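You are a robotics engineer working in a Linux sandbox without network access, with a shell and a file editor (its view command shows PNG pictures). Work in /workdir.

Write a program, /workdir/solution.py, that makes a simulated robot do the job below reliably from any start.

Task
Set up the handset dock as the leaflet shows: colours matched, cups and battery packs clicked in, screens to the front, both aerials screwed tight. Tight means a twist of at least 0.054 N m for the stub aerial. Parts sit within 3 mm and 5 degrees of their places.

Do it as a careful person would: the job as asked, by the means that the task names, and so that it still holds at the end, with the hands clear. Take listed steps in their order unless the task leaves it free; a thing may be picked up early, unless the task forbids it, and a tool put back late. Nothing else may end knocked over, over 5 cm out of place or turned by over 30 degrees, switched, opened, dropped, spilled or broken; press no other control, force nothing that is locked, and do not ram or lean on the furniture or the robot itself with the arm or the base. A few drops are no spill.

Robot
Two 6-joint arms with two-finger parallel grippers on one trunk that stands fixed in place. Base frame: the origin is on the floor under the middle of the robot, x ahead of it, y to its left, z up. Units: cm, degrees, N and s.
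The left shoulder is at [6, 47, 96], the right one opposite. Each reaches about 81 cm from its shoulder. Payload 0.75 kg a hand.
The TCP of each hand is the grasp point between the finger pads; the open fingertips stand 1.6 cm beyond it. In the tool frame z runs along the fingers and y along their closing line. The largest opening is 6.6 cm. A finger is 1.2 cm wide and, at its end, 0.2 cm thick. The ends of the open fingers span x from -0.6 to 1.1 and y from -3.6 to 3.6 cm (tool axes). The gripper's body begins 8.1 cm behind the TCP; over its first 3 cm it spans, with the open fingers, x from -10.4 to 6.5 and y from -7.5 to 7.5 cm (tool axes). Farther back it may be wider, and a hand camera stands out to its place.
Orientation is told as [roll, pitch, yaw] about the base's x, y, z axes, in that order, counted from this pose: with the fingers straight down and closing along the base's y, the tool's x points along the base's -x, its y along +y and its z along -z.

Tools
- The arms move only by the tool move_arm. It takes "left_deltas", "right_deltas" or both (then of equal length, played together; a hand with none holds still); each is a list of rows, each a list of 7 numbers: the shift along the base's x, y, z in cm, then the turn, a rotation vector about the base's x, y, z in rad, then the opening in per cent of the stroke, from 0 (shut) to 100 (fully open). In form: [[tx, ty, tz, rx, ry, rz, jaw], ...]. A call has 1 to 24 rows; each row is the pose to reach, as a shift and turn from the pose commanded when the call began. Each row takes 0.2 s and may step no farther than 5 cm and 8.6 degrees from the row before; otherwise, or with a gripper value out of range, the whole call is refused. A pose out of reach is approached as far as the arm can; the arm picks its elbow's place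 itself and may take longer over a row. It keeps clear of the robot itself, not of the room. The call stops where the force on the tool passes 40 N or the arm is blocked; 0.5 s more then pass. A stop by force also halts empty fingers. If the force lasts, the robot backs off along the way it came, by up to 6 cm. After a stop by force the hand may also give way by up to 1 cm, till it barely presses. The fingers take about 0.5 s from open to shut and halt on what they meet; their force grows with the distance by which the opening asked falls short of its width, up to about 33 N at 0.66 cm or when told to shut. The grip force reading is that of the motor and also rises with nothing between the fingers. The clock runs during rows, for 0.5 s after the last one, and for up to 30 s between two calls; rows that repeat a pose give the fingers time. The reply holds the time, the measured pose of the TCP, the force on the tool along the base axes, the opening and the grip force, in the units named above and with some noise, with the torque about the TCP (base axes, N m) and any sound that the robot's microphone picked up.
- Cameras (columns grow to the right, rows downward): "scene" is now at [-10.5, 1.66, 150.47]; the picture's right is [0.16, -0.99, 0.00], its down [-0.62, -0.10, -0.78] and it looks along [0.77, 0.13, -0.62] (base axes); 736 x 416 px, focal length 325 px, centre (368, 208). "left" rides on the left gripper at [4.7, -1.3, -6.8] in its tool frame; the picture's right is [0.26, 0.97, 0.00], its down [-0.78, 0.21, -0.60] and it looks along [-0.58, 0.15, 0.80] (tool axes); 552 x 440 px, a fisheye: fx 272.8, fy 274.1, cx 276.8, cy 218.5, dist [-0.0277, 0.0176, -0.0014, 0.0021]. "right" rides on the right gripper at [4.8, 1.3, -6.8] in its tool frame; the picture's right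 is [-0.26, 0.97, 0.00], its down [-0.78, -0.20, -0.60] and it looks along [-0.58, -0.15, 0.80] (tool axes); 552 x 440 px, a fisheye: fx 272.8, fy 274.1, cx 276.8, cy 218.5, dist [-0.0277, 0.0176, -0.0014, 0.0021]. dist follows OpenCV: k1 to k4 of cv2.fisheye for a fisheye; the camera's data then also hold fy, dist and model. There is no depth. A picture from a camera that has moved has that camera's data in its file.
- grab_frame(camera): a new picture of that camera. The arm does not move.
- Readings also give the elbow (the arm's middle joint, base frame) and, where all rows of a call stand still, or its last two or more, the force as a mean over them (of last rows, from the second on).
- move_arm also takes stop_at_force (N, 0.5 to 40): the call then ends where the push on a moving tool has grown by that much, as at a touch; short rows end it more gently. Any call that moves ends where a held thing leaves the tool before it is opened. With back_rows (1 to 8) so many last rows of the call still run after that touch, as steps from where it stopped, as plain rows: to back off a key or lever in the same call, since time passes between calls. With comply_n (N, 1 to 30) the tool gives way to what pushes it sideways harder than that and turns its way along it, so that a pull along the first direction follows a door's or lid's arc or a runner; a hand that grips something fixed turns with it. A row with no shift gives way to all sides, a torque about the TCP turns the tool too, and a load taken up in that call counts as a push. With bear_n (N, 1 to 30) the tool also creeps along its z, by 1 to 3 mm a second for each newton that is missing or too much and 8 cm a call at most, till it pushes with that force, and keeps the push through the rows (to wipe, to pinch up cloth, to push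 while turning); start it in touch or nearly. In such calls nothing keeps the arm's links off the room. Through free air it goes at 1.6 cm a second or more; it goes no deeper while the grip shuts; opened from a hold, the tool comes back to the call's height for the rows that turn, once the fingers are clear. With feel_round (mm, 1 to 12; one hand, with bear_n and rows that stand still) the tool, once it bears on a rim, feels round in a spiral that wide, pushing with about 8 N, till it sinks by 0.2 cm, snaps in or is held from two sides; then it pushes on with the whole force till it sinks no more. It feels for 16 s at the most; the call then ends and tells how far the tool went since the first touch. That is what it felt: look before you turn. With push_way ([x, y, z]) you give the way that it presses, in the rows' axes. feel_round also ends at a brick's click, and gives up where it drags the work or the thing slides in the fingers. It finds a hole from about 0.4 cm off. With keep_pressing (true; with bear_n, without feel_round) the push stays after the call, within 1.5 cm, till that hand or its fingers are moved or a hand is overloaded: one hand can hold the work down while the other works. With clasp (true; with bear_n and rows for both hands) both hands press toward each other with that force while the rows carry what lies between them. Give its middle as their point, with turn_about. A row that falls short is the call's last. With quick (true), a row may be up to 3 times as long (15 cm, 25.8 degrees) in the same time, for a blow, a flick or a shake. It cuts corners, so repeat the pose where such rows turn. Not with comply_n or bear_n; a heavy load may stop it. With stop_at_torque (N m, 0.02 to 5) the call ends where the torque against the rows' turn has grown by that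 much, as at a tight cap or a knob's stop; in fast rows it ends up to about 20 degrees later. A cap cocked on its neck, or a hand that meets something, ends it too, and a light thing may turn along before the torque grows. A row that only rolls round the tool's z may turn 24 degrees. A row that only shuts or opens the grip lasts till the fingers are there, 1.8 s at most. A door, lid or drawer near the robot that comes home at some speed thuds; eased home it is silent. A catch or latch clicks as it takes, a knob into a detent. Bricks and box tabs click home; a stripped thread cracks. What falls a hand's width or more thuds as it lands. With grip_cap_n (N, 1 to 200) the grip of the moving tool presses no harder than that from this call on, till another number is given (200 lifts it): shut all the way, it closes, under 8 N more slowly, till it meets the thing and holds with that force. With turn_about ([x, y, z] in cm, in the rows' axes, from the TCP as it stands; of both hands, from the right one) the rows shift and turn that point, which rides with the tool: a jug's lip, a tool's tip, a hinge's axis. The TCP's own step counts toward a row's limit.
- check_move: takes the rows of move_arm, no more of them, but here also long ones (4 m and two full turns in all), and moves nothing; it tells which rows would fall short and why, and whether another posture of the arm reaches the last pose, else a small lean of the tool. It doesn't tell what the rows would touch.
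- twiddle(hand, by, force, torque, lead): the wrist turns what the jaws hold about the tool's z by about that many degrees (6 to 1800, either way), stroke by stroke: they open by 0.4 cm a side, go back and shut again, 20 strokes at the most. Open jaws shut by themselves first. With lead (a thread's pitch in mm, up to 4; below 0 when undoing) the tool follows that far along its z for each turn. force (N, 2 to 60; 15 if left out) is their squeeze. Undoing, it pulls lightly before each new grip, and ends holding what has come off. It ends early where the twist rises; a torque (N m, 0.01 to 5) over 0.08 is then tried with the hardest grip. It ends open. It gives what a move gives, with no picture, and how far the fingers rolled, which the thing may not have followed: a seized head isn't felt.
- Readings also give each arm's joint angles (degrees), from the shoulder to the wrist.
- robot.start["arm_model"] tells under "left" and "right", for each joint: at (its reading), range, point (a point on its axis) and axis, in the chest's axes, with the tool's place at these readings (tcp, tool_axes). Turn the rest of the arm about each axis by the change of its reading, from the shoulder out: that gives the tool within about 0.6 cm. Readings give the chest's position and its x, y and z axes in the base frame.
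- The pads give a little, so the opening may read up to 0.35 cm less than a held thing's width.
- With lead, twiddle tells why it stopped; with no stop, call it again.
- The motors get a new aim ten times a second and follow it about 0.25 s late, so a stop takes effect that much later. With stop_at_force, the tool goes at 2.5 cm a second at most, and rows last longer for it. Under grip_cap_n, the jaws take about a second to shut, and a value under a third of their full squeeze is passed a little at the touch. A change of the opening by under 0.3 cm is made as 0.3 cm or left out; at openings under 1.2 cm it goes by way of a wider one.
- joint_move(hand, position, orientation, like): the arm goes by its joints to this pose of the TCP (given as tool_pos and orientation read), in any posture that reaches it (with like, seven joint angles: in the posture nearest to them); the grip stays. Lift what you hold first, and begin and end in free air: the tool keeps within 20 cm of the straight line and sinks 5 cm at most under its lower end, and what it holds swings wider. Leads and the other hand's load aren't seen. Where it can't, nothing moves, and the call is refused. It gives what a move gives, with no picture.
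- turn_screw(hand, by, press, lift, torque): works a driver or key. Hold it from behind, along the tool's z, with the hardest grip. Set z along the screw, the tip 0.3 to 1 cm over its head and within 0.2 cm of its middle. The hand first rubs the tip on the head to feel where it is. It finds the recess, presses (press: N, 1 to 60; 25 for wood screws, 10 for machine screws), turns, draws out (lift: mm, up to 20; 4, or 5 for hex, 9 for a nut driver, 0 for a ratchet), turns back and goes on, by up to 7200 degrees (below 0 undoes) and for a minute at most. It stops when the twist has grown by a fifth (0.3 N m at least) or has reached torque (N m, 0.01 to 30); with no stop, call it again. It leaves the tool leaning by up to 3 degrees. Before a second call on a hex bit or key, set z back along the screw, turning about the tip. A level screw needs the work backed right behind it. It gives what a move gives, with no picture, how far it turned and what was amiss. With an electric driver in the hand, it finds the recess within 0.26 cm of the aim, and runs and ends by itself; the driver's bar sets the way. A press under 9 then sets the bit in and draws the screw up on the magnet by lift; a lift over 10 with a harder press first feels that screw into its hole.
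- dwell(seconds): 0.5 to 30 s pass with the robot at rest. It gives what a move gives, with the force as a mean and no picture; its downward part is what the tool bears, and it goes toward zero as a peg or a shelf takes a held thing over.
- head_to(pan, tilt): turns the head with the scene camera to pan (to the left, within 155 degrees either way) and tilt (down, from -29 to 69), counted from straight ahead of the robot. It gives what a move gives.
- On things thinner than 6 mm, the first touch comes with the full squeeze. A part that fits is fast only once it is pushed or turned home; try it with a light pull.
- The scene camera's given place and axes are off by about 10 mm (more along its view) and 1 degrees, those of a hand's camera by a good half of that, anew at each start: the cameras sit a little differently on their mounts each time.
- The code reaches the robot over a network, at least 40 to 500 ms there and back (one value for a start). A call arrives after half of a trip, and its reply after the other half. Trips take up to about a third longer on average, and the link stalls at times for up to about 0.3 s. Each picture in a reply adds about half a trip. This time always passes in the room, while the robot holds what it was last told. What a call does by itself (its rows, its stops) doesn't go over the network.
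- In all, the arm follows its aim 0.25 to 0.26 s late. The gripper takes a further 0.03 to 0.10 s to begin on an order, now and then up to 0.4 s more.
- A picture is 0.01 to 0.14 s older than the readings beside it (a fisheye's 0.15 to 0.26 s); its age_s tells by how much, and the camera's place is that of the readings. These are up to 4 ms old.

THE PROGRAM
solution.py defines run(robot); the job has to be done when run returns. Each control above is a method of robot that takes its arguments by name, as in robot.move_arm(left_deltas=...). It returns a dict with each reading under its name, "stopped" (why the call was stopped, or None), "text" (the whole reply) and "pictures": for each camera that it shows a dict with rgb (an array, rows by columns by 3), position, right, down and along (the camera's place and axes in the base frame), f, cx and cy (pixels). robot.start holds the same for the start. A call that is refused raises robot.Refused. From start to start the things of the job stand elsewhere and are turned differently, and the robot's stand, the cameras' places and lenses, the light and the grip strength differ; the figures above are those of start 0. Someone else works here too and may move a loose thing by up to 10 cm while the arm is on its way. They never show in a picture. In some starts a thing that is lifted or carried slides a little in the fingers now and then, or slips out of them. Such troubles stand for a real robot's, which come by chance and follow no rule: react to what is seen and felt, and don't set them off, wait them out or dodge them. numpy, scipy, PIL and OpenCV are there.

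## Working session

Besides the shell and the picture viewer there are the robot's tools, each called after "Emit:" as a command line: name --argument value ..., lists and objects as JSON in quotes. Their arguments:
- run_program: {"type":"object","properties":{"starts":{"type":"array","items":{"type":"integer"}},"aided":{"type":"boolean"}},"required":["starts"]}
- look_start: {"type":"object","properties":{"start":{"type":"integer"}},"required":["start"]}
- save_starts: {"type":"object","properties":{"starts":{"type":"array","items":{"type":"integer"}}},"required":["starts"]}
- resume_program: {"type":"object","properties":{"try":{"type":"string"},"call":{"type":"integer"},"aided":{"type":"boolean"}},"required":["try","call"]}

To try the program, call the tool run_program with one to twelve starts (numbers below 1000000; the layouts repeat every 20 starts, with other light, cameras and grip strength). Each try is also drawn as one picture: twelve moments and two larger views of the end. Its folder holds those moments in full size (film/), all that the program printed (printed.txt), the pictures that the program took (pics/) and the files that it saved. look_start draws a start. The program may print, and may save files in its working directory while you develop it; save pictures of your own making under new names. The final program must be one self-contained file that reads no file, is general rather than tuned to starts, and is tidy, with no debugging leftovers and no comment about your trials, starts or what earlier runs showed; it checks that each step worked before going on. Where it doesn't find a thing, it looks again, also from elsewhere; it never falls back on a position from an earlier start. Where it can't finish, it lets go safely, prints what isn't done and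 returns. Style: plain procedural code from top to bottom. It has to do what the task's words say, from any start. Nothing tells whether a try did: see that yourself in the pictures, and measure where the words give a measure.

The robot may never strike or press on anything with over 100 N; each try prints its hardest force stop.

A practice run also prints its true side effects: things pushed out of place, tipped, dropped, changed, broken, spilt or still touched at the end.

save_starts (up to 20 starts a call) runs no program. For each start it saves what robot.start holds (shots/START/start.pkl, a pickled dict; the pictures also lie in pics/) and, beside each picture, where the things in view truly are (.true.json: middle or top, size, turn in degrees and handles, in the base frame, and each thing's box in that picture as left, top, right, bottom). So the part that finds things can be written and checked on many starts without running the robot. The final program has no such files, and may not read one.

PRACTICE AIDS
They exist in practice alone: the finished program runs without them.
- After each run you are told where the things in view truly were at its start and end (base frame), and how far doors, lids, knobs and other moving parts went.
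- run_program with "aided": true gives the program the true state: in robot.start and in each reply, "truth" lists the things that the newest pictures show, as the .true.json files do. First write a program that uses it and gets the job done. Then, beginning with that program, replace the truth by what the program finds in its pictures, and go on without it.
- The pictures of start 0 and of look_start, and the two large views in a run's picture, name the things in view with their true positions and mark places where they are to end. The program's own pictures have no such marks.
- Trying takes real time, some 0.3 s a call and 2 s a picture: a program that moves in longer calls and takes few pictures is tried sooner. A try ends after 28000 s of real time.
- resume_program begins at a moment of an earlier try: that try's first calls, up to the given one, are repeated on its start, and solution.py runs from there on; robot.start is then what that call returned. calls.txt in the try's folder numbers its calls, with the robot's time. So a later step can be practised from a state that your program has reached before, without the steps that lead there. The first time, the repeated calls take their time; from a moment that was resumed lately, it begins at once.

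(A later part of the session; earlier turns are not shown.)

```bash
cd /workdir && ls src dev && wc -l src/*.py && cat src/a_base.py src/b_shapes.py
```

```text
dev:
arm0.py
base.py
crop.py
crops.py
dry.py
dry2.py
e1.py
e2.py
e3.py
e4.py
ed.py
fit1.py
flips.py
kin.py
l.sh
lg.sh
lib1.py
mk.sh
mont.py
off.py
plot.py
shapefit.py
shapes0.py
srch.py
tru.py
vis0.py
vis1.py
x1.py
x2.py
x3.py
x4.py
x5.py
z.py

src:
a_base.py
b_shapes.py
c_vision.py
d_motion.py
dev.py
e_a_plan.py
e_b_handle.py
e_bb_seat.py
e_c_job.py
x_2.py
x_cups.py
x_shots.py
  159 src/a_base.py
  210 src/b_shapes.py
  441 src/c_vision.py
  381 src/d_motion.py
   89 src/dev.py
  113 src/e_a_plan.py
  166 src/e_b_handle.py
   78 src/e_bb_seat.py
   56 src/e_c_job.py
  139 src/x_2.py
   38 src/x_cups.py
   15 src/x_shots.py
 1885 total
"""Sets up the handset dock as its leaflet shows.

The dock is found with the scene camera and then serves to calibrate both arms and their
cameras. All poses are told in the frame in which the dock stood at first: the origin on the
board under its middle, x to its back, y to bay A, z up. Lengths are in cm, angles in rad.
"""
import cv2
import numpy as np
from scipy.linalg import block_diag
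from scipy.optimize import least_squares
from scipy.spatial import ConvexHull
from scipy.spatial.transform import Rotation

HANDS = ("left", "right")
X, Y, Z = np.eye(3)
RANDOM = np.random.default_rng(1)
LINK = {}      # the robot and its last readings
ARM = {}       # for each hand: calibration, commanded joints and opening
THINGS = {}    # every thing by its name: its shape and where it is
cv2.setNumThreads(1)


# ---------------------------------------------------------------- frames

def frame(axes=np.eye(3), place=(0, 0, 0)):
    axes, place = np.asarray(axes, float), np.asarray(place, float)
    pose = np.zeros(np.broadcast_shapes(axes.shape[:-2], place.shape[:-1]) + (4, 4))
    pose[..., :3, :3], pose[..., :3, 3], pose[..., 3, 3] = axes, place, 1
    return pose


def shift(*place):
    return frame(place=place)


def rot(vector):
    vector = np.asarray(vector, float)
    return Rotation.from_rotvec(vector.reshape(-1, 3)).as_matrix().reshape(vector.shape + (3,))


def turn(axis, degrees):
    return frame(rot(np.multiply.outer(np.radians(degrees), axis)))


def inv(pose):
    back = np.swapaxes(pose[..., :3, :3], -1, -2)
    return frame(back, -(back @ pose[..., :3, 3:])[..., 0])


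def apply(pose, points):
    points = np.asarray(points, float)
    if points.ndim == 1:
        return pose[..., :3, :3] @ points + pose[..., :3, 3]
    return points @ np.swapaxes(pose[..., :3, :3], -1, -2) + pose[..., None, :3, 3]


def moved(pose, step, pivot):
    """The pose shifted by step[:3] and turned by the vector step[3:] about the pivot."""
    step = np.asarray(step, float)
    axes = rot(step[..., 3:])
    return frame(axes, step[..., :3] + pivot - (axes @ np.asarray(pivot, float)[..., None])[..., 0]) @ pose


def lifted(pose, height):
    return frame(place=np.multiply.outer(height, Z)) @ pose


def between(first, second, point=(0, 0, 0)):
    """The shift of a point that rides on the pose, and the turn, from the first pose to the second."""
    swing = Rotation.from_matrix(second[:3, :3] @ first[:3, :3].T).as_rotvec()
    return np.r_[apply(second, point) - apply(first, point), swing]


def norm(vector):
    return np.linalg.norm(vector, axis=-1)


def unit(vector):
    return vector / (norm(vector)[..., None] + 1e-12)


def grid(*axes):
    return np.stack(np.meshgrid(*axes, indexing="ij"), -1).reshape(-1, len(axes))


# ---------------------------------------------------------------- the arms

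SHOULDER = {"left": shift(6, 47, 96), "right": shift(6, -47, 96)}
JOINT_SIGNS = {"left": np.array([-1, 1, 1, -1, 1, -1]), "right": np.ones(6)}
UPPER_ARM, FOREARM, HAND_LENGTH = np.array([5.955, 0, 30]), 30.0, 19.98
STRAIGHT_DOWN = np.diag([-1.0, 1, -1])
MOUNT = {"left": frame(rot([-0.5435, -0.4187, 1.2644]), [4.667, -1.242, -6.841]),
         "right": frame(rot([-0.4479, -0.5825, 1.7594]), [4.674, 1.295, -6.809])}
STIFFNESS = np.array([50, 270, 260, 12, 42, 12])               # N m / rad
PLAY = np.radians([0.28, 0.7, 0.3, 0.05, 0.03, 0.15])          # how far each joint trails its aim
CLOSE_ENOUGH = np.radians([0.05, 0.08, 0.08, 0.15, 0.12, 0.2])
PARKED = np.radians([0, -22, 103, 0, 80, 0])
WIDEST = 6.6
PAD = np.array([0.2, 0, 1.0])                                  # where the pads bear, in tool axes
FINGER = np.array([[1.68, 0.43, 0.03, 0.5], [-1, 1.33, 0.28, 1.45], [-3, 2.0, 0.47, 2.3],
                   [-5, 2.68, 0.66, 3.9], [-8.1, 2.68, 0.3, 3.9]])   # z, half width, inner and outer face


def links(joints):
    """Elbow, wrist and tool pose as seen from the shoulder."""
    def about(axis, k):
        return rot(joints[..., k, None] * axis)
    axes = about(Z, 0) @ about(Y, 1)
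    elbow = axes @ UPPER_ARM
    axes = axes @ about(Y, 2)
    wrist = elbow + FOREARM * axes[..., 2]
    axes = axes @ about(Z, 3) @ about(Y, 4) @ about(Z, 5)
    return elbow, wrist, frame(axes, wrist + HAND_LENGTH * axes[..., 2])


def solve_joints(pose):
    """Joint angles for a tool pose as seen from the shoulder; nan where it is out of reach."""
    wrist = pose[..., :3, 3] - HAND_LENGTH * pose[..., :3, 2]
    upper, kink = norm(UPPER_ARM), np.arctan2(UPPER_ARM[0], UPPER_ARM[2])
    cosine = (norm(wrist) ** 2 - upper ** 2 - FOREARM ** 2) / (2 * upper * FOREARM)
    bend = np.arccos(np.clip(cosine, -1, 1))
    waist = np.arctan2(wrist[..., 1], wrist[..., 0])
    lift = (np.arctan2(norm(wrist[..., :2]), wrist[..., 2]) - kink
            - np.arctan2(FOREARM * np.sin(bend), upper + FOREARM * np.cos(bend)))
    forearm = rot(waist[..., None] * Z) @ rot((lift + bend + kink)[..., None] * Y)
    rest = np.swapaxes(forearm, -1, -2) @ pose[..., :3, :3]
    joints = np.stack([waist, lift, bend + kink, np.arctan2(rest[..., 1, 2], rest[..., 0, 2]),
                       np.arccos(np.clip(rest[..., 2, 2], -1, 1)), np.arctan2(rest[..., 2, 1], -rest[..., 2, 0])], -1)
    return np.where(np.abs(cosine)[..., None] <= 1, joints, np.nan)


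def sensed(hand):
    """The joint angles that the motors report."""
    reading = LINK["reading"]
    axes = Rotation.from_euler("xyz", reading[hand + "_orientation"], degrees=True).as_matrix() @ STRAIGHT_DOWN
    return solve_joints(inv(SHOULDER[hand]) @ frame(axes, reading[hand + "_tool_pos"]))


def tool(hand, joints=None):
    """Where the tool truly is when the motors report these joint angles."""
    joints = sensed(hand) if joints is None else joints
    return ARM[hand]["base"] @ links(joints + ARM[hand]["offset"])[2]


def joints_for(hand, pose):
    return solve_joints(inv(ARM[hand]["base"]) @ pose) - ARM[hand]["offset"]


def strain(joints, straightest=35):
    """A cost that grows towards the joints' limits and the stretched arm, and is infinite beyond."""
    angle = np.degrees(joints)
    lowest, highest = np.array([-100, -90, straightest, -165, 20, -165]), np.array([100, 66, 150, 165, 112, 165])
    room = np.minimum(angle - lowest, highest - angle)
    cost = (np.maximum(1 - room / [10, 6, 25, 25, 15, 20], 0) ** 2).sum(-1)
    return np.where((room >= 0).all(-1), cost, np.inf)


def opening(hand):
    return LINK["reading"][hand + "_finger_gap"]


# ---------------------------------------------------------------- the kit

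PAINT = dict(blue=(42, 70, 118), green=(42, 92, 58), yellow=(140, 115, 40), black=(34, 35, 36), orange=(180, 110, 62),
             grey=(60, 64, 69), hole=(16, 16, 17), brass=(125, 105, 48), wood=(128, 115, 87), table=(122, 117, 88),
             panel=(40, 38, 32), screen=(85, 95, 80), window=(70, 32, 32))
TINTS = ("other", "blue", "green", "yellow", "black", "orange")
BAYS = {"blue": 11.0, "green": 1.0, "yellow": -9.0}
STUDS = {"left": (4.43, 14.8), "right": (4.43, -14.8)}
DOCK_TOP, POCKET_DEPTH, CUP_FLOOR, BAY_FLOOR, NUT_HEIGHT, STUD_HEIGHT = 2.92, 0.68, 0.8, 0.36, 0.28, 1.05
BOARD_LOW, BOARD_HIGH, BOARD_THICKNESS = np.array([-18.5, -43]), np.array([11.5, 43]), 0.6


def box(xs, ys, zs, bevel=0):
    """The corners of a box with these bounds and with its edges bevelled."""
    points = grid(xs, ys, zs)
    inward = np.sign(points.mean(0) - points)
    return np.vstack([points + bevel * inward * (1 - axis) for axis in np.eye(3)])


def rod(x, y, *profile, sides=24):
    """The corners of an upright rod that has these heights and radii."""
    angles = 2 * np.pi * np.arange(sides) / sides
    return np.array([[x + radius * np.cos(angle), y + radius * np.sin(angle), z] for z, radius in profile for angle in angles])


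def label(xs, ys, zs, facing):
    """The corners of a patch of paint, which is taken as a very flat pyramid."""
    return np.vstack([grid(xs, ys, zs), grid(xs, ys, zs).mean(0) + 0.02 * facing])


def dock_solids():
    top, floor = DOCK_TOP, DOCK_TOP - POCKET_DEPTH
    solids = [(box((side * 6, side * 1.95), (-16.5, 16.5), (0, top)), "grey") for side in (-1, 1)]
    cuts = [-16.5] + sorted(y + side * 3.14 for y in BAYS.values() for side in (-1, 1)) + [16.5]
    solids += [(box((-1.95, 1.95), cuts[k:k + 2], (0, floor if k % 2 else top)), "grey") for k in range(7)]
    for colour, y in BAYS.items():
        solids += [(label((-5.02, -2.38), (y - 4.1, y + 3.13), [top], Z), colour),
                   (rod(-3.6, y - 5, (top, 0.42), (top + 0.01, 0), sides=12), "hole")]
        solids += [(label((-0.31, 0.31), (y + k - 0.16, y + k + 0.16), [floor], Z), "brass") for k in (-0.8, 0, 0.8)]
    for x, y in STUDS.values():
        solids += [(rod(x, y, (top, 0.55), (top + NUT_HEIGHT, 0.55), sides=6), "brass"),
                   (rod(x, y, (top, 0.22), (top + STUD_HEIGHT, 0.22), sides=12), "brass")]
    return solids


def cup_solids(colour):
    solids = [box((-1.9, 1.9), (-3.1, 3.1), (0, CUP_FLOOR), 0.08), box((-1.9, -1.52), (-2.68, 2.68), (CUP_FLOOR, 2.57)),
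              np.vstack([box((1.9, inner), (-2.68, 2.68), (CUP_FLOOR, top)) for inner, top in ((1.38, 3.95), (1.6, 4.2))])]
    solids += [np.vstack([box((-1.9, 1.9), (side * 3.1, side * inner), (CUP_FLOOR, top)) for inner, top in ((2.68, 3.95), (2.88, 4.2))])
               for side in (-1, 1)]
    return [(points, colour) for points in solids]


def handset_solids(colour):
    solids = [box((-1.3, 1.3), (-2.58, 2.58), ends, 0.15) for ends in ((0, 4.09), (10.33, 13))]
    solids += [box((-1.3, 1.3), (side * 2.58, side * 1.89), (0.3, 12.7), 0.1) for side in (-1, 1)]
    solids += [box((-1.3, BAY_FLOOR), (-2.58, 2.58), (0.3, 12.7), 0.14)]
    return [(points, colour) for points in solids] + [
        (label([BAY_FLOOR], (-1.59, 1.59), (4.39, 10), X), "black"), (label([1.3], (-0.91, 0.91), (10.72, 11.35), X), "orange"),
        (label([-1.3], (-2.33, 2.33), (0.7, 12.33), -X), "panel"), (label([-1.32], (-2.02, 2.02), (7.35, 12), -X), "screen"),
        (label((-0.68, 0.68), (-1.68, 1.68), [13], Z), "window")]


def pack_solids():
    return [(box((0, 1.2), (-1.8, 1.8), (-3.02, 3.02), 0.08), "black"), (box((1, 1.8), (-2.09, 2.09), (-3.29, 3.29), 0.09), "black"),
            (label([1.8], (-0.93, 0.93), (2.29, 3.21), X), "orange")]


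def stylus_solids(colour):
    return [(rod(0, 0, (0, 0.2), (0.5, 0.36), (8.4, 0.36)), colour), (rod(0, 0, (8.4, 0.52), (9.8, 0.52), (10, 0.33)), colour)]


def aerial_solids():
    return [(rod(0, 0, (0, 0.79), (1.45, 0.79)), "black"), (rod(0, 0, (1.45, 0.68), (8.85, 0.48), (9.2, 0.27)), "black")]


def outline(hull):
    """Rows for points along the edges of a convex solid: place, direction, and the normals of the two faces that meet there."""
    rows = [np.zeros((0, 12))]
    for facet, k in grid(np.arange(len(hull.simplices)), np.arange(3)):
        normals = hull.equations[[facet, hull.neighbors[facet, k]], :3]
        if facet < hull.neighbors[facet, k] and norm(normals[0] - normals[1]) > 0.2:
            start, end = hull.points[np.delete(hull.simplices[facet], k)]
            axis = np.abs(end - start).argmax()
            spacing = max(0.2, np.ptp(hull.points, axis=0).max() / 100)
            low, high = sorted([start[axis] / spacing + 0.37, end[axis] / spacing + 0.37])
            shares = ((np.arange(np.ceil(low), high) - 0.37) * spacing - start[axis]) / (end - start)[axis]
            rest = np.r_[(end - start) / norm(end - start), normals.ravel()]
            rows.append(np.c_[start + np.outer(shares, end - start), np.tile(rest, (len(shares), 1))])
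    return np.vstack(rows)


def add_thing(name, kind, solids):
    """Enters a thing that is made of convex solids, each given by its corners and its paint."""
    hulls, paints = [ConvexHull(points) for points, _ in solids], [paint for _, paint in solids]
    planes = [np.unique(hull.equations.round(6), axis=0) for hull in hulls]
    edges = np.vstack([outline(hull) for hull in hulls])
    low, high = np.array([hull.min_bound for hull in hulls]), np.array([hull.max_bound for hull in hulls])
    THINGS[name] = dict(
        name=name, kind=kind, is_rod=kind in ("stylus", "aerial"), low=low, high=high,
        middle=(low.min(0) + high.max(0)) / 2, half=(high.max(0) - low.min(0)) / 2,
        planes=np.vstack(planes), owner=np.repeat(np.arange(len(planes)), [len(some) for some in planes]),
        outline=edges[np.unique(np.c_[edges[:, :3], edges[:, 6:9] + edges[:, 9:]].round(3), axis=0, return_index=True)[1]],
        paint=np.log(np.array([PAINT[paint] for paint in paints]) + 10.0),
        tint=np.array([TINTS.index(paint) if paint in TINTS else 0 for paint in paints]), on=None, at=None, last_seen=None, failed=[], done=False)


def add_kit():
    add_thing("table", "ground", [(box((-22, 50), (-65, 65), (-3, -BOARD_THICKNESS)), "table")])
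    add_thing("board", "ground", [(box(*zip(BOARD_LOW, BOARD_HIGH), (-BOARD_THICKNESS, 0)), "wood")])
    add_thing("rack", "fixture", [(box((-12, -9), (-38.5, -22.5), (0, 2.15)), "wood")])
    add_thing("dock", "fixture", dock_solids())
    for thing in THINGS.values():
        thing["at"] = np.eye(4)
    for colour in BAYS:
        add_thing(colour + " handset", "handset", handset_solids(colour))
        add_thing(colour + " cup", "cup", cup_solids(colour))
        add_thing(colour + " stylus", "stylus", stylus_solids(colour))
    for number in "123":
        add_thing("pack " + number, "pack", pack_solids())
    for number in "12":
        add_thing("aerial " + number, "aerial", aerial_solids())


def of_kind(*kinds):
    return [thing for thing in THINGS.values() if thing["kind"] in kinds]


def parts():
    return of_kind("handset", "cup", "stylus", "pack", "aerial")


def anchor(name):
    """The pose of what a thing rides on: a hand, another thing, or (None) the room."""
    if name in HANDS:
        return tool(name)
    return np.eye(4) if name is None else where(THINGS[name])


def where(thing):
    return anchor(thing["on"]) @ thing["at"]


def set_pose(thing, pose):
    thing["at"] = inv(anchor(thing["on"])) @ pose


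def attach(thing, name, pose=None):
    pose = where(thing) if pose is None else pose
    thing["on"] = name
    set_pose(thing, pose)


def rides_on(thing, name):
    return thing["on"] == name or (thing["on"] in THINGS and rides_on(THINGS[thing["on"]], name))


def is_placed(thing):
    return thing["at"] is not None and (thing["on"] not in THINGS or is_placed(THINGS[thing["on"]]))


def placed():
    return [thing for thing in THINGS.values() if is_placed(thing)]


def centre(thing):
    return apply(where(thing), thing["middle"])


def corners(thing):
    return thing["middle"] + thing["half"] * grid(*[(-1, 1)] * 3)


def riders(thing):
    return [other for other in THINGS.values() if other["on"] == thing["name"]]


def overhang(thing, poses):
    """How far what rides on the thing reaches below the thing itself in these poses."""
    points = np.vstack([corners(thing)] + [apply(other["at"], corners(other)) for other in riders(thing)])
    heights = apply(poses, points)[..., 2]
    return heights[..., :8].min(-1) - heights.min(-1)


def ground_height(places):
    """The height of the table, the board or the dock under these places."""
    on_board = ((places[..., :2] > BOARD_LOW) & (places[..., :2] < BOARD_HIGH)).all(-1)
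    on_dock = (np.abs(apply(inv(where(THINGS["dock"])), places)[..., :2]) < THINGS["dock"]["half"][:2]).all(-1)
    return np.where(on_dock, DOCK_TOP, np.where(on_board, 0, -BOARD_THICKNESS))


# For each kind, the ways it can rest: which of its axes then points up, and what it costs to set it down so.
RESTS = dict(handset=[(X, 0.0), (Z, 0.5), (-X, 0.2), (Y, None), (-Y, None)],
             cup=[(Z, 0.0), (Y, 0.3), (-Y, 0.3), (X, 0.3), (-X, 0.3), (-Z, None)],
             pack=[(X, 0.0), (-X, None), (Z, 1.0), (-Z, 1.0)],
             aerial=[(Z, 0.5), (X, None)],
             stylus=[(Z, None), (X, 1.0)])


def resting(thing, up, places):
    """Poses of the thing with this axis up and its middle over the places (x, y, yaw in degrees)."""
    tip = np.cross(up, Z) * np.pi / 2 if abs(up @ Z) < 0.5 else X * np.pi * (up @ Z < 0)
    spots = places * [1, 1, 0]
    spots[:, 2] = ground_height(spots) + abs(up @ thing["half"])
    if thing["kind"] == "stylus" and up @ Z > 0.5:
        spots[:, 2] += 0.4
    poses = frame(place=spots) @ turn(Z, places[:, 2]) @ frame(rot(tip)) @ shift(*-thing["middle"])
    return lifted(poses, overhang(thing, poses))
```

```bash
cd /workdir && cat src/d_motion.py
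```

```text
# ---------------------------------------------------------------- room to move

# Space off the board that is left to the leaflet, to whatever lies at the sides, and to the robot's stand.
KEEP_OUT = [(shift(41, 5, 0), np.array([19, 35, 30])), (shift(18, 67, 0), np.array([42, 20, 5])),
            (shift(18, -67, 0), np.array([42, 20, 7])), (shift(-47, 0, 0), np.array([23, 80, 10]))]


def fill(low, high, radius):
    """Spheres (x, y, z, radius) that fill a box."""
    low, high = np.add(low, radius), np.subtract(high, radius)
    counts = np.ceil(np.maximum(high - low, 0) / (1.5 * radius) - 0.01).astype(int) + 1
    centres = grid(*[np.linspace(a, b, n) if n > 1 else [(a + b) / 2] for a, b, n in zip(low, high, counts)])
    return np.c_[centres, np.full(len(centres), radius)]


def hand_spheres():
    """Spheres in tool axes; the last column tells to which side each goes when the fingers open."""
    finger = []
    for z in (1.4, 0.9, 0.3, -0.4, -1.2, -2.2, -3.4, -4.8, -6.6):
        half, inner, outer = (np.interp(-z, -FINGER[:, 0], FINGER[:, k]) for k in (1, 2, 3))
        finger.append(fill([PAD[0] - half, inner, z], [PAD[0] + half, outer, z], (outer - inner) / 2))
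    finger = np.vstack(finger)
    body = np.vstack([fill([-2.4, -7.7, -11.1], [2.8, 7.7, -8.0], 1.55), fill([-10.6, -2.4, -13], [-5.6, 2.4, -8.4], 1.4),
                      fill([3.6, -2.2, -9.4], [6.7, 2.2, -6.3], 1.2), fill([-6, -2, -14], [4, 2, -10], 2),
                      fill([-3.2, -3.2, -23], [3.2, 3.2, -10], 3.2)])
    return np.vstack([np.c_[spheres, np.full(len(spheres), side)]
                      for spheres, side in ((finger, 1), (finger * [1, -1, 1, 1], -1), (body, 0))])


HAND_SPHERES = hand_spheres()
HAND_SLOP = 0.1 * norm(HAND_SPHERES[:, :3] - 1.5 * Z)     # farther from the fingertips, more room is wanted


def other_hand(hand):
    return HANDS[hand == "left"]


def load_of(hand):
    return [thing for thing in parts() if rides_on(thing, hand)]


def hand_at(poses, gaps):
    """The centres of the hand's spheres at these tool poses and openings."""
    return apply(poses, HAND_SPHERES[:, :3] + np.multiply.outer(np.multiply.outer(gaps, HAND_SPHERES[:, 4] / 2), Y))


def arm_spheres(hand, joints, gap):
    """Centres and radii of spheres over hand and forearm, for each row of joint angles."""
    base = ARM[hand]["base"]
    elbow, wrist, pose = links(joints + ARM[hand]["offset"])
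    forearm = apply(base, wrist[:, None] + np.linspace(0.1, 1, 7)[:, None] * (elbow - wrist)[:, None])
    return np.concatenate([hand_at(base @ pose, gap), forearm], 1), np.r_[HAND_SPHERES[:, 3], [3.5] * 7]


def blocks_of(things):
    """The things as boxes: the pose of the middle and half the size."""
    blocks = []
    for thing in things:
        pose = where(thing)
        if thing["name"] == "dock":
            blocks.append((pose @ shift(0, 0, DOCK_TOP / 2), thing["half"] * [1, 1, 0] + DOCK_TOP / 2 * Z))
            blocks += [(pose @ shift(x, y, DOCK_TOP), np.array([0.5, 0.5, STUD_HEIGHT])) for x, y in STUDS.values()]
        else:
            blocks.append((pose @ shift(*thing["middle"]), thing["half"]))
    return blocks


def room(centres, radii, wanted, blocks):
    """For each row of spheres, the smallest gap to the blocks as a share of the gap wanted; 1 at most."""
    least = np.ones(len(centres))
    lowest, highest = (centres - (radii + wanted)[:, None]).min(1), (centres + (radii + wanted)[:, None]).max(1)
    for pose, half in blocks:
        reach = np.abs(pose[:3, :3]) @ half
        near = np.flatnonzero(((lowest < pose[:3, 3] + reach) & (highest > pose[:3, 3] - reach)).all(1) & (least > -1))
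        outside = np.abs((centres[near] - pose[:3, 3]) @ pose[:3, :3]) - half
        gaps = norm(np.maximum(outside, 0)) + np.minimum(outside.max(2), 0) - radii
        least[near] = np.minimum(least[near], (gaps / wanted).min(1))
    return least


def hand_room(poses, gaps, things):
    """The room that the hand has among the things when it works at these poses."""
    centres, body = hand_at(poses, gaps), HAND_SPHERES[:, 4] == 0
    return np.minimum(room(centres, HAND_SPHERES[:, 3], 0.3 + HAND_SLOP, blocks_of(things)),
                      room(centres[:, body], HAND_SPHERES[body, 3], HAND_SLOP[body], KEEP_OUT))


def travel_room(hand, joints, gap):
    """The room that the arm and its load have when they pass through these joint angles."""
    load, other = load_of(hand), other_hand(hand)
    centres, radii = arm_spheres(hand, joints, gap)
    wanted = 4 + np.r_[HAND_SLOP, [2] * 7]
    for thing in load:
        spheres = fill(thing["middle"] - thing["half"], thing["middle"] + thing["half"], min(thing["half"].min(), 0.9))
        carried = apply(tool(hand, joints) @ inv(tool(hand)) @ where(thing), spheres[:, :3])
        centres, radii, wanted = np.concatenate([centres, carried], 1), np.r_[radii, spheres[:, 3]], np.r_[wanted, [4.5] * len(spheres)]
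    blocks = blocks_of(thing for thing in placed() if not rides_on(thing, hand)) + KEEP_OUT
    if not all(is_placed(thing) for thing in parts()):
        blocks.append((shift(0, 0, 0), np.array([40, 70, 13])))
    others, sizes = arm_spheres(other, sensed(other)[None], opening(other))
    blocks += [(shift(*point), np.full(3, size + 1)) for point, size in zip(others[0, ::2], sizes[::2]) if size > 1]
    return room(centres, radii, wanted, blocks)


# ---------------------------------------------------------------- moving

def call(tool_name, **arguments):
    reply = getattr(LINK["robot"], tool_name)(**arguments)
    LINK["reading"] = reply
    LINK["clicks"] += any(word in line for line in reply["text"].splitlines() if "heard" in line for word in ("snap", "click"))
    dev_call(tool_name, arguments, reply)  # DEV
    return reply


def dense(path, step=3.5):
    """The path of joint angles with enough points put between for the tool to make only small steps."""
    points = [path[:1]]
    for start, end in zip(path, path[1:]):
        poses = links(np.linspace(start, end, 9))[2]
        length = norm(np.diff(poses[:, :3, 3], axis=0)).max() / step
        swing = Rotation.from_matrix(poses[1:, :3, :3] @ np.swapaxes(poses[:-1, :3, :3], 1, 2)).magnitude().max() / 0.125
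        points.append(np.linspace(start, end, 2 + int(8 * max(length, swing)))[1:])
    return np.vstack(points)


def send(hand, path, rest=0, **options):
    """Commands the joints along the path. Tells whether the robot went through with it."""
    arm = ARM[hand]
    path = np.array([arm["aim"], *path] + [path[-1]] * rest)
    path[1:, 2], path[1:, 4] = np.maximum(path[1:, 2], np.radians(17)), np.maximum(path[1:, 4], np.radians(10))
    path = dense(path)[1:]
    for piece in np.array_split(path, (len(path) + 23) // 24):
        start = links(arm["aim"])[2]
        rows = [[*between(start, pose).tolist(), 100 * arm["jaw"] / WIDEST] for pose in links(piece)[2]]
        reply = call("move_arm", **{hand + "_deltas": rows}, **options)
        arm["aim"] = piece[-1]
        if reply["stopped"] or "out of reach" in reply["text"]:
            arm["aim"], arm["astray"] = sensed(hand), True
            return False
    return True


def set_aim(hand, joints):
    """Goes to these joint angles by an absolute command, after which the robot's aim is known for sure."""
    pose = SHOULDER[hand] @ links(joints)[2]
    angles = Rotation.from_matrix(pose[:3, :3] @ STRAIGHT_DOWN).as_euler("xyz", degrees=True)
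    like = np.insert(np.degrees(joints * JOINT_SIGNS[hand]), 2, 0)
    try:
        reply = call("joint_move", hand=hand, position=pose[:3, 3].tolist(), orientation=angles.tolist(), like=like.tolist())
    except LINK["robot"].Refused:
        return
    ARM[hand].update(aim=sensed(hand) if reply["stopped"] else joints, astray=bool(reply["stopped"]))


def grip(hand, width, **options):
    ARM[hand]["jaw"] = float(np.clip(width, 0, WIDEST))
    return send(hand, [ARM[hand]["aim"]], 1, **options)


def route(hand, goal, gap):
    """The least risky way to the goal on which the arm first rises by its shoulder and at last sinks by it."""
    start, shoulder = sensed(hand), np.eye(6)[1]
    rises = grid(*[[0, 0.1, 0.22, 0.36, 0.55]] * 2)
    best = np.inf, None
    for first, second in rises[np.argsort(rises.sum(1))]:
        path = np.array([start, start - first * shoulder, goal - second * shoulder, goal])
        if best[0] > 0.1 * (first + second):
            risk = (np.exp(6 - 6 * travel_room(hand, dense(path, 1.8), gap)) - 1).sum() / 400
            best = min(best, (risk + 0.1 * (first + second), path), key=lambda pair: pair[0])
    return best[1]


def learn_bias(hand, start, least, rate):
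    """Joints that have just come from the start by more than the least angle show how far off their aim they settle."""
    arm, here = ARM[hand], sensed(hand)
    lag = arm["aim"] - here
    bias = np.clip(arm["bias"], lag - PLAY, lag + PLAY)
    bias = np.where(np.abs(here - start) > least, bias + rate * (lag - PLAY * np.sign(here - start) - bias), bias)
    arm["bias"] = np.clip(bias, arm["bias"] - 0.012, arm["bias"] + 0.012)


def travel(hand, goal, jaw=None):
    """Goes through free air to these joint angles. Tells whether it got there."""
    arm = ARM[hand]
    if not np.isfinite(goal).all():
        return False
    if arm["astray"]:
        set_aim(hand, sensed(hand) + arm["bias"] - 0.02 * np.eye(6)[1])
    arm.update(base=arm["stand"], jaw=arm["jaw"] if jaw is None else jaw)
    way = route(hand, goal, max(arm["jaw"], opening(hand)))
    path, trailing, origin = [], np.zeros(6), way[0]
    for start, end, step in zip(way, way[1:], (2, 3.5, 2)):
        if norm(end - start) > 0:
            moving = np.abs(end - start) > CLOSE_ENOUGH
            trailing, origin = np.where(moving, PLAY * np.sign(end - start), trailing), np.where(moving, start, origin)
            path += list(dense(np.array([start, end, end]), step)[1:] + trailing + arm["bias"])
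    went = send(hand, path or [arm["aim"]])
    if went:
        learn_bias(hand, origin, 0.03, 0.4)
    return went


def park(hand):
    if np.abs(sensed(hand) - PARKED).max() > 0.1:
        travel(hand, PARKED)


def give_for(hand, force, point):
    """How far beyond their place the joints must be aimed for the tool to push with this force at this point."""
    joints = sensed(hand)
    poses = tool(hand, np.vstack([joints, joints + 1e-5 * np.eye(6)]))
    places = apply(poses, apply(inv(poses[0]), point)) / 100
    return (places[1:] - places[0]) / 1e-5 @ force / STIFFNESS


def nudge(hand, target, push=None, point=None, step=1.0, rest=0):
    """One straight move to the target that allows for the play in the joints; in touch, with a push (N) at a point."""
    arm, start, here = ARM[hand], sensed(hand), tool(hand)
    way = between(here, target)
    count = 1 + int(max(norm(way[:3]) / step, norm(way[3:]) / (0.08 * step)))
    path = joints_for(hand, moved(here, np.outer(np.arange(1, count + 1) / count, way), here[:3, 3])) - start
    path = path[np.isfinite(path).all(1)]
    if not len(path):
        return False
    if push is not None:
        path += give_for(hand, np.asarray(push, float), target[:3, 3] if point is None else point)
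    side = np.sign(path[-1]) * (np.abs(path[-1]) > CLOSE_ENOUGH)
    went = send(hand, start + path * np.abs(side) + arm["bias"] + PLAY * side, rest)
    if went and push is None:
        learn_bias(hand, start, 1.2 * CLOSE_ENOUGH, 0.4)
        stuck = np.abs(sensed(hand) - start) <= 1.2 * CLOSE_ENOUGH
        arm["bias"] = arm["bias"] + 0.3 * stuck * side * np.minimum(np.abs(path[-1]), 0.002)
    return went


def settle(hand, target, within, tries, point=PAD, upright=0.5):
    """Nudges till a point of the tool is within so many cm of its target; errors in height count by `upright`."""
    for attempt in range(tries + 1):
        error = between(tool(hand), target, point)
        if norm(error[:3] * [1, 1, upright]) < within and norm(error[3:]) < 0.008 + 0.05 * within:
            return True
        if attempt == tries or not nudge(hand, target):
            return False


def descend(hand, target, within=0.12):
    """Comes straight down on the target from above it. Tells whether nothing was in the way."""
    height = tool(hand)[2, 3] - target[2, 3]
    settle(hand, lifted(target, height), 2 * within, 3, upright=0.2)
    for stop in np.linspace(height, 0.3, 2 + int(height / 2.2))[1:]:
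        if not nudge(hand, lifted(target, stop)):
            return False
        if tool(hand)[2, 3] - target[2, 3] > stop + 0.9:
            bias = ARM[hand]["bias"]
            nudge(hand, lifted(target, stop))
            if tool(hand)[2, 3] - target[2, 3] > stop + 0.9:
                ARM[hand]["bias"] = bias
                return False
        settle(hand, lifted(target, stop), 2.5 * within, 2, upright=0)
    return True


def rise(hand, height):
    """Goes straight up, or as far as the arm reaches."""
    target = lifted(tool(hand), height)
    nudge(hand, lifted(tool(hand), min(height, 1.5)), step=0.5)
    return nudge(hand, target, step=1.5, rest=1)


# ---------------------------------------------------------------- looking about

def viewpoints(hand, point, nearest, farthest, count=900):
    """Joint angles from which the hand's camera has a clear view of the point, with their costs and the camera's places."""
    lean = np.c_[RANDOM.normal(0, 0.5, (count, 2)), np.zeros(count)]
    axes = rot(lean) @ turn(Z, RANDOM.uniform(0, 360, count))[:, :3, :3] @ STRAIGHT_DOWN
    eye, distance = ARM[hand]["mount"][:3, 3], RANDOM.uniform(nearest, farthest, count)
    poses = frame(axes, point) @ frame(place=-eye - np.outer(distance, unit(np.array([-0.33, -0.04 * eye[1], 1]))))
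    joints, eyes = joints_for(hand, poses), apply(poses, eye)
    cost = strain(joints)
    keep = np.flatnonzero(np.isfinite(cost) & (eyes[:, 2] - point[2] > 0.3 * distance))
    keep = keep[travel_room(hand, joints[keep], WIDEST) >= 0.8]
    scene = [(thing, pose) for thing, pose in present_scene() if (np.abs(apply(inv(pose), point) - thing["middle"]) > thing["half"] + 0.3).any()]
    keep = keep[cast(scene, point, unit(eyes[keep] - point))["depth"] > distance[keep]]
    return joints[keep], cost[keep], eyes[keep]


def look_at(point, hands=HANDS, distances=(15, 24), unlike=(), steep=1):
    """A picture of the point by whichever of the hands can best take it, from another side than these pictures."""
    choices = []
    for hand in hands:
        joints, cost, eyes = viewpoints(hand, point, *distances)
        cost = cost + 0.25 * np.abs(joints - sensed(hand)).max(1) + 0.04 * norm(eyes - point) - steep * unit(eyes - point)[:, 2]
        for picture in unlike:
            cost += 4 * np.maximum(unit(eyes - point) @ unit(picture["pose"][:3, 3] - point) - 0.5, 0)
        if len(cost):
            choices.append((cost.min(), hand, joints[cost.argmin()]))
    if not choices:
        return []
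    _, hand, joints = min(choices, key=lambda choice: choice[0])
    if not load_of(other_hand(hand)):
        park(other_hand(hand))
    travel(hand, joints, WIDEST)
    return [look(hand)]


def find_dock():
    """The dock's pose in the robot's base frame, or None."""
    tilts = [(0, 52), (0, 42), (20, 50), (-20, 50), (0, 62)]
    for pan, tilt in tilts:
        call("head_to", pan=pan, tilt=tilt)
        picture = grab("scene")

        def score(poses):
            return dock_likeness(picture, inv(picture["pose"]) @ poses)
        guesses = grid(np.arange(24, 76, 1.5), np.arange(-30, 31, 2.0), [70, 75, 80], [-24, -12, 0, 12, 24])
        poses = frame(place=guesses[:, :3]) @ turn(Z, guesses[:, 3])
        scores = np.concatenate([score(some) for some in np.array_split(poses, 10)])
        pose, merit = climb(score, poses[np.argsort(-scores)[:8]], [1, 1, 2, 0, 0, 0.08], np.zeros(3))
        picture["pose"] = inv(pose) @ picture["pose"]
        camera = fit([picture], [(THINGS["dock"], FIXED)], 2, leeway([2, 2, 3], [0.3, 0.3, 4]))[0]
        dev_note("dock", merit, pose[:3, 3], THINGS["dock"]["support"], (given_pose(picture) @ inv(camera))[:3, 3])  # DEV
        if merit > 0.6 and THINGS["dock"]["support"] > 0.4:
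            return given_pose(picture) @ inv(camera)
    return None


def solve_arm(hand, shots, base):
    """Fits the arm's base, its joints' offsets and its camera's mount to where the camera was seen to be."""
    joints, cameras = (np.array(column) for column in zip(*shots))
    spread = np.r_[2, 2, 2, 0.015, 0.015, 0.04, 0.03, 0.03, 0.03, 0.06, 0.06, 0.06, 0.4, 0.4, 0.6, 0.007, 0.007, 0.007]

    def model(values):
        values = values * spread
        return dict(base=moved(base, values[:6], np.zeros(3)), offset=values[6:12],
                    mount=MOUNT[hand] @ frame(rot(values[15:]), values[12:15]))

    def misfit(values):
        arm = model(values)
        error = arm["base"] @ links(joints + arm["offset"])[2] @ arm["mount"] @ inv(cameras)
        return np.r_[np.c_[error[:, :3, 3] / 0.06, Rotation.from_matrix(error[:, :3, :3]).as_rotvec() / 0.004].ravel(), values]
    values = least_squares(misfit, np.zeros(18)).x
    values = least_squares(misfit, values, loss="soft_l1").x
    ARM[hand].update(model(values), stand=model(values)["base"])
    dev_note("arm", hand, len(shots), "rms", np.sqrt((misfit(values)[:-18].reshape(-1, 6) ** 2).mean(0)), values * spread)  # DEV
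    return np.abs(misfit(values)[:-18]).reshape(-1, 6).max(1)


def calibrate(hand):
    """Views the dock from many postures. Returns the pictures, or None if the arm could not be pinned down."""
    dock, base, shots, pictures, tried = THINGS["dock"], ARM[hand]["base"], [], [], [PARKED]
    side = 1 if hand == "left" else -1
    for attempt in range(22):
        point = np.array([0, side * RANDOM.uniform(-3, 12), DOCK_TOP + 1.5])
        joints, cost, eyes = viewpoints(hand, point, 22, 32)
        if not len(joints):
            continue
        novelty = norm((joints[:, None] - tried) * [3, 1.5, 1.5, 1, 1.5, 0.6]).min(1) * min(attempt / 2, 1)
        cost += 0.5 * np.abs(joints - sensed(hand)).max(1) - 2 * novelty - 3 * np.minimum(unit(eyes - point)[:, 2], 0.8)
        tried.append(joints[cost.argmin()])
        travel(hand, tried[-1], WIDEST)
        picture = look(hand)
        if len(shots) < 5:
            spread, wrist = np.array([1.5, 1.5, 1.5, 0.07, 0.07, 0.07]), apply(picture["pose"], -8 * Z)
            guesses = moved(picture["pose"], RANDOM.normal(size=(3000, 6)) * spread, wrist)
            picture["pose"], _ = climb(lambda poses: dock_likeness(picture, inv(poses)), guesses, spread / 2, 25 * Z, 7)
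        camera = fit([picture], [(dock, FIXED)], 10, leeway(2, 4))[0]
        dev_note("view", np.degrees(picture["joints"]), dock["support"], dock["shown"])  # DEV
        if dock["support"] > 0.55 and dock["shown"] > 200:
            shots.append((picture["joints"], camera))
            pictures.append(picture)
            misfits = solve_arm(hand, shots, base)
            if len(shots) > 5 and misfits.max() > 6:
                del shots[misfits.argmax()], pictures[misfits.argmax()]
                misfits = solve_arm(hand, shots, base)
            if len(shots) >= 10 and misfits.max() <= 6:
                for picture, (_, camera) in zip(pictures, shots):
                    picture["pose"] = camera
                return pictures
    return None
```

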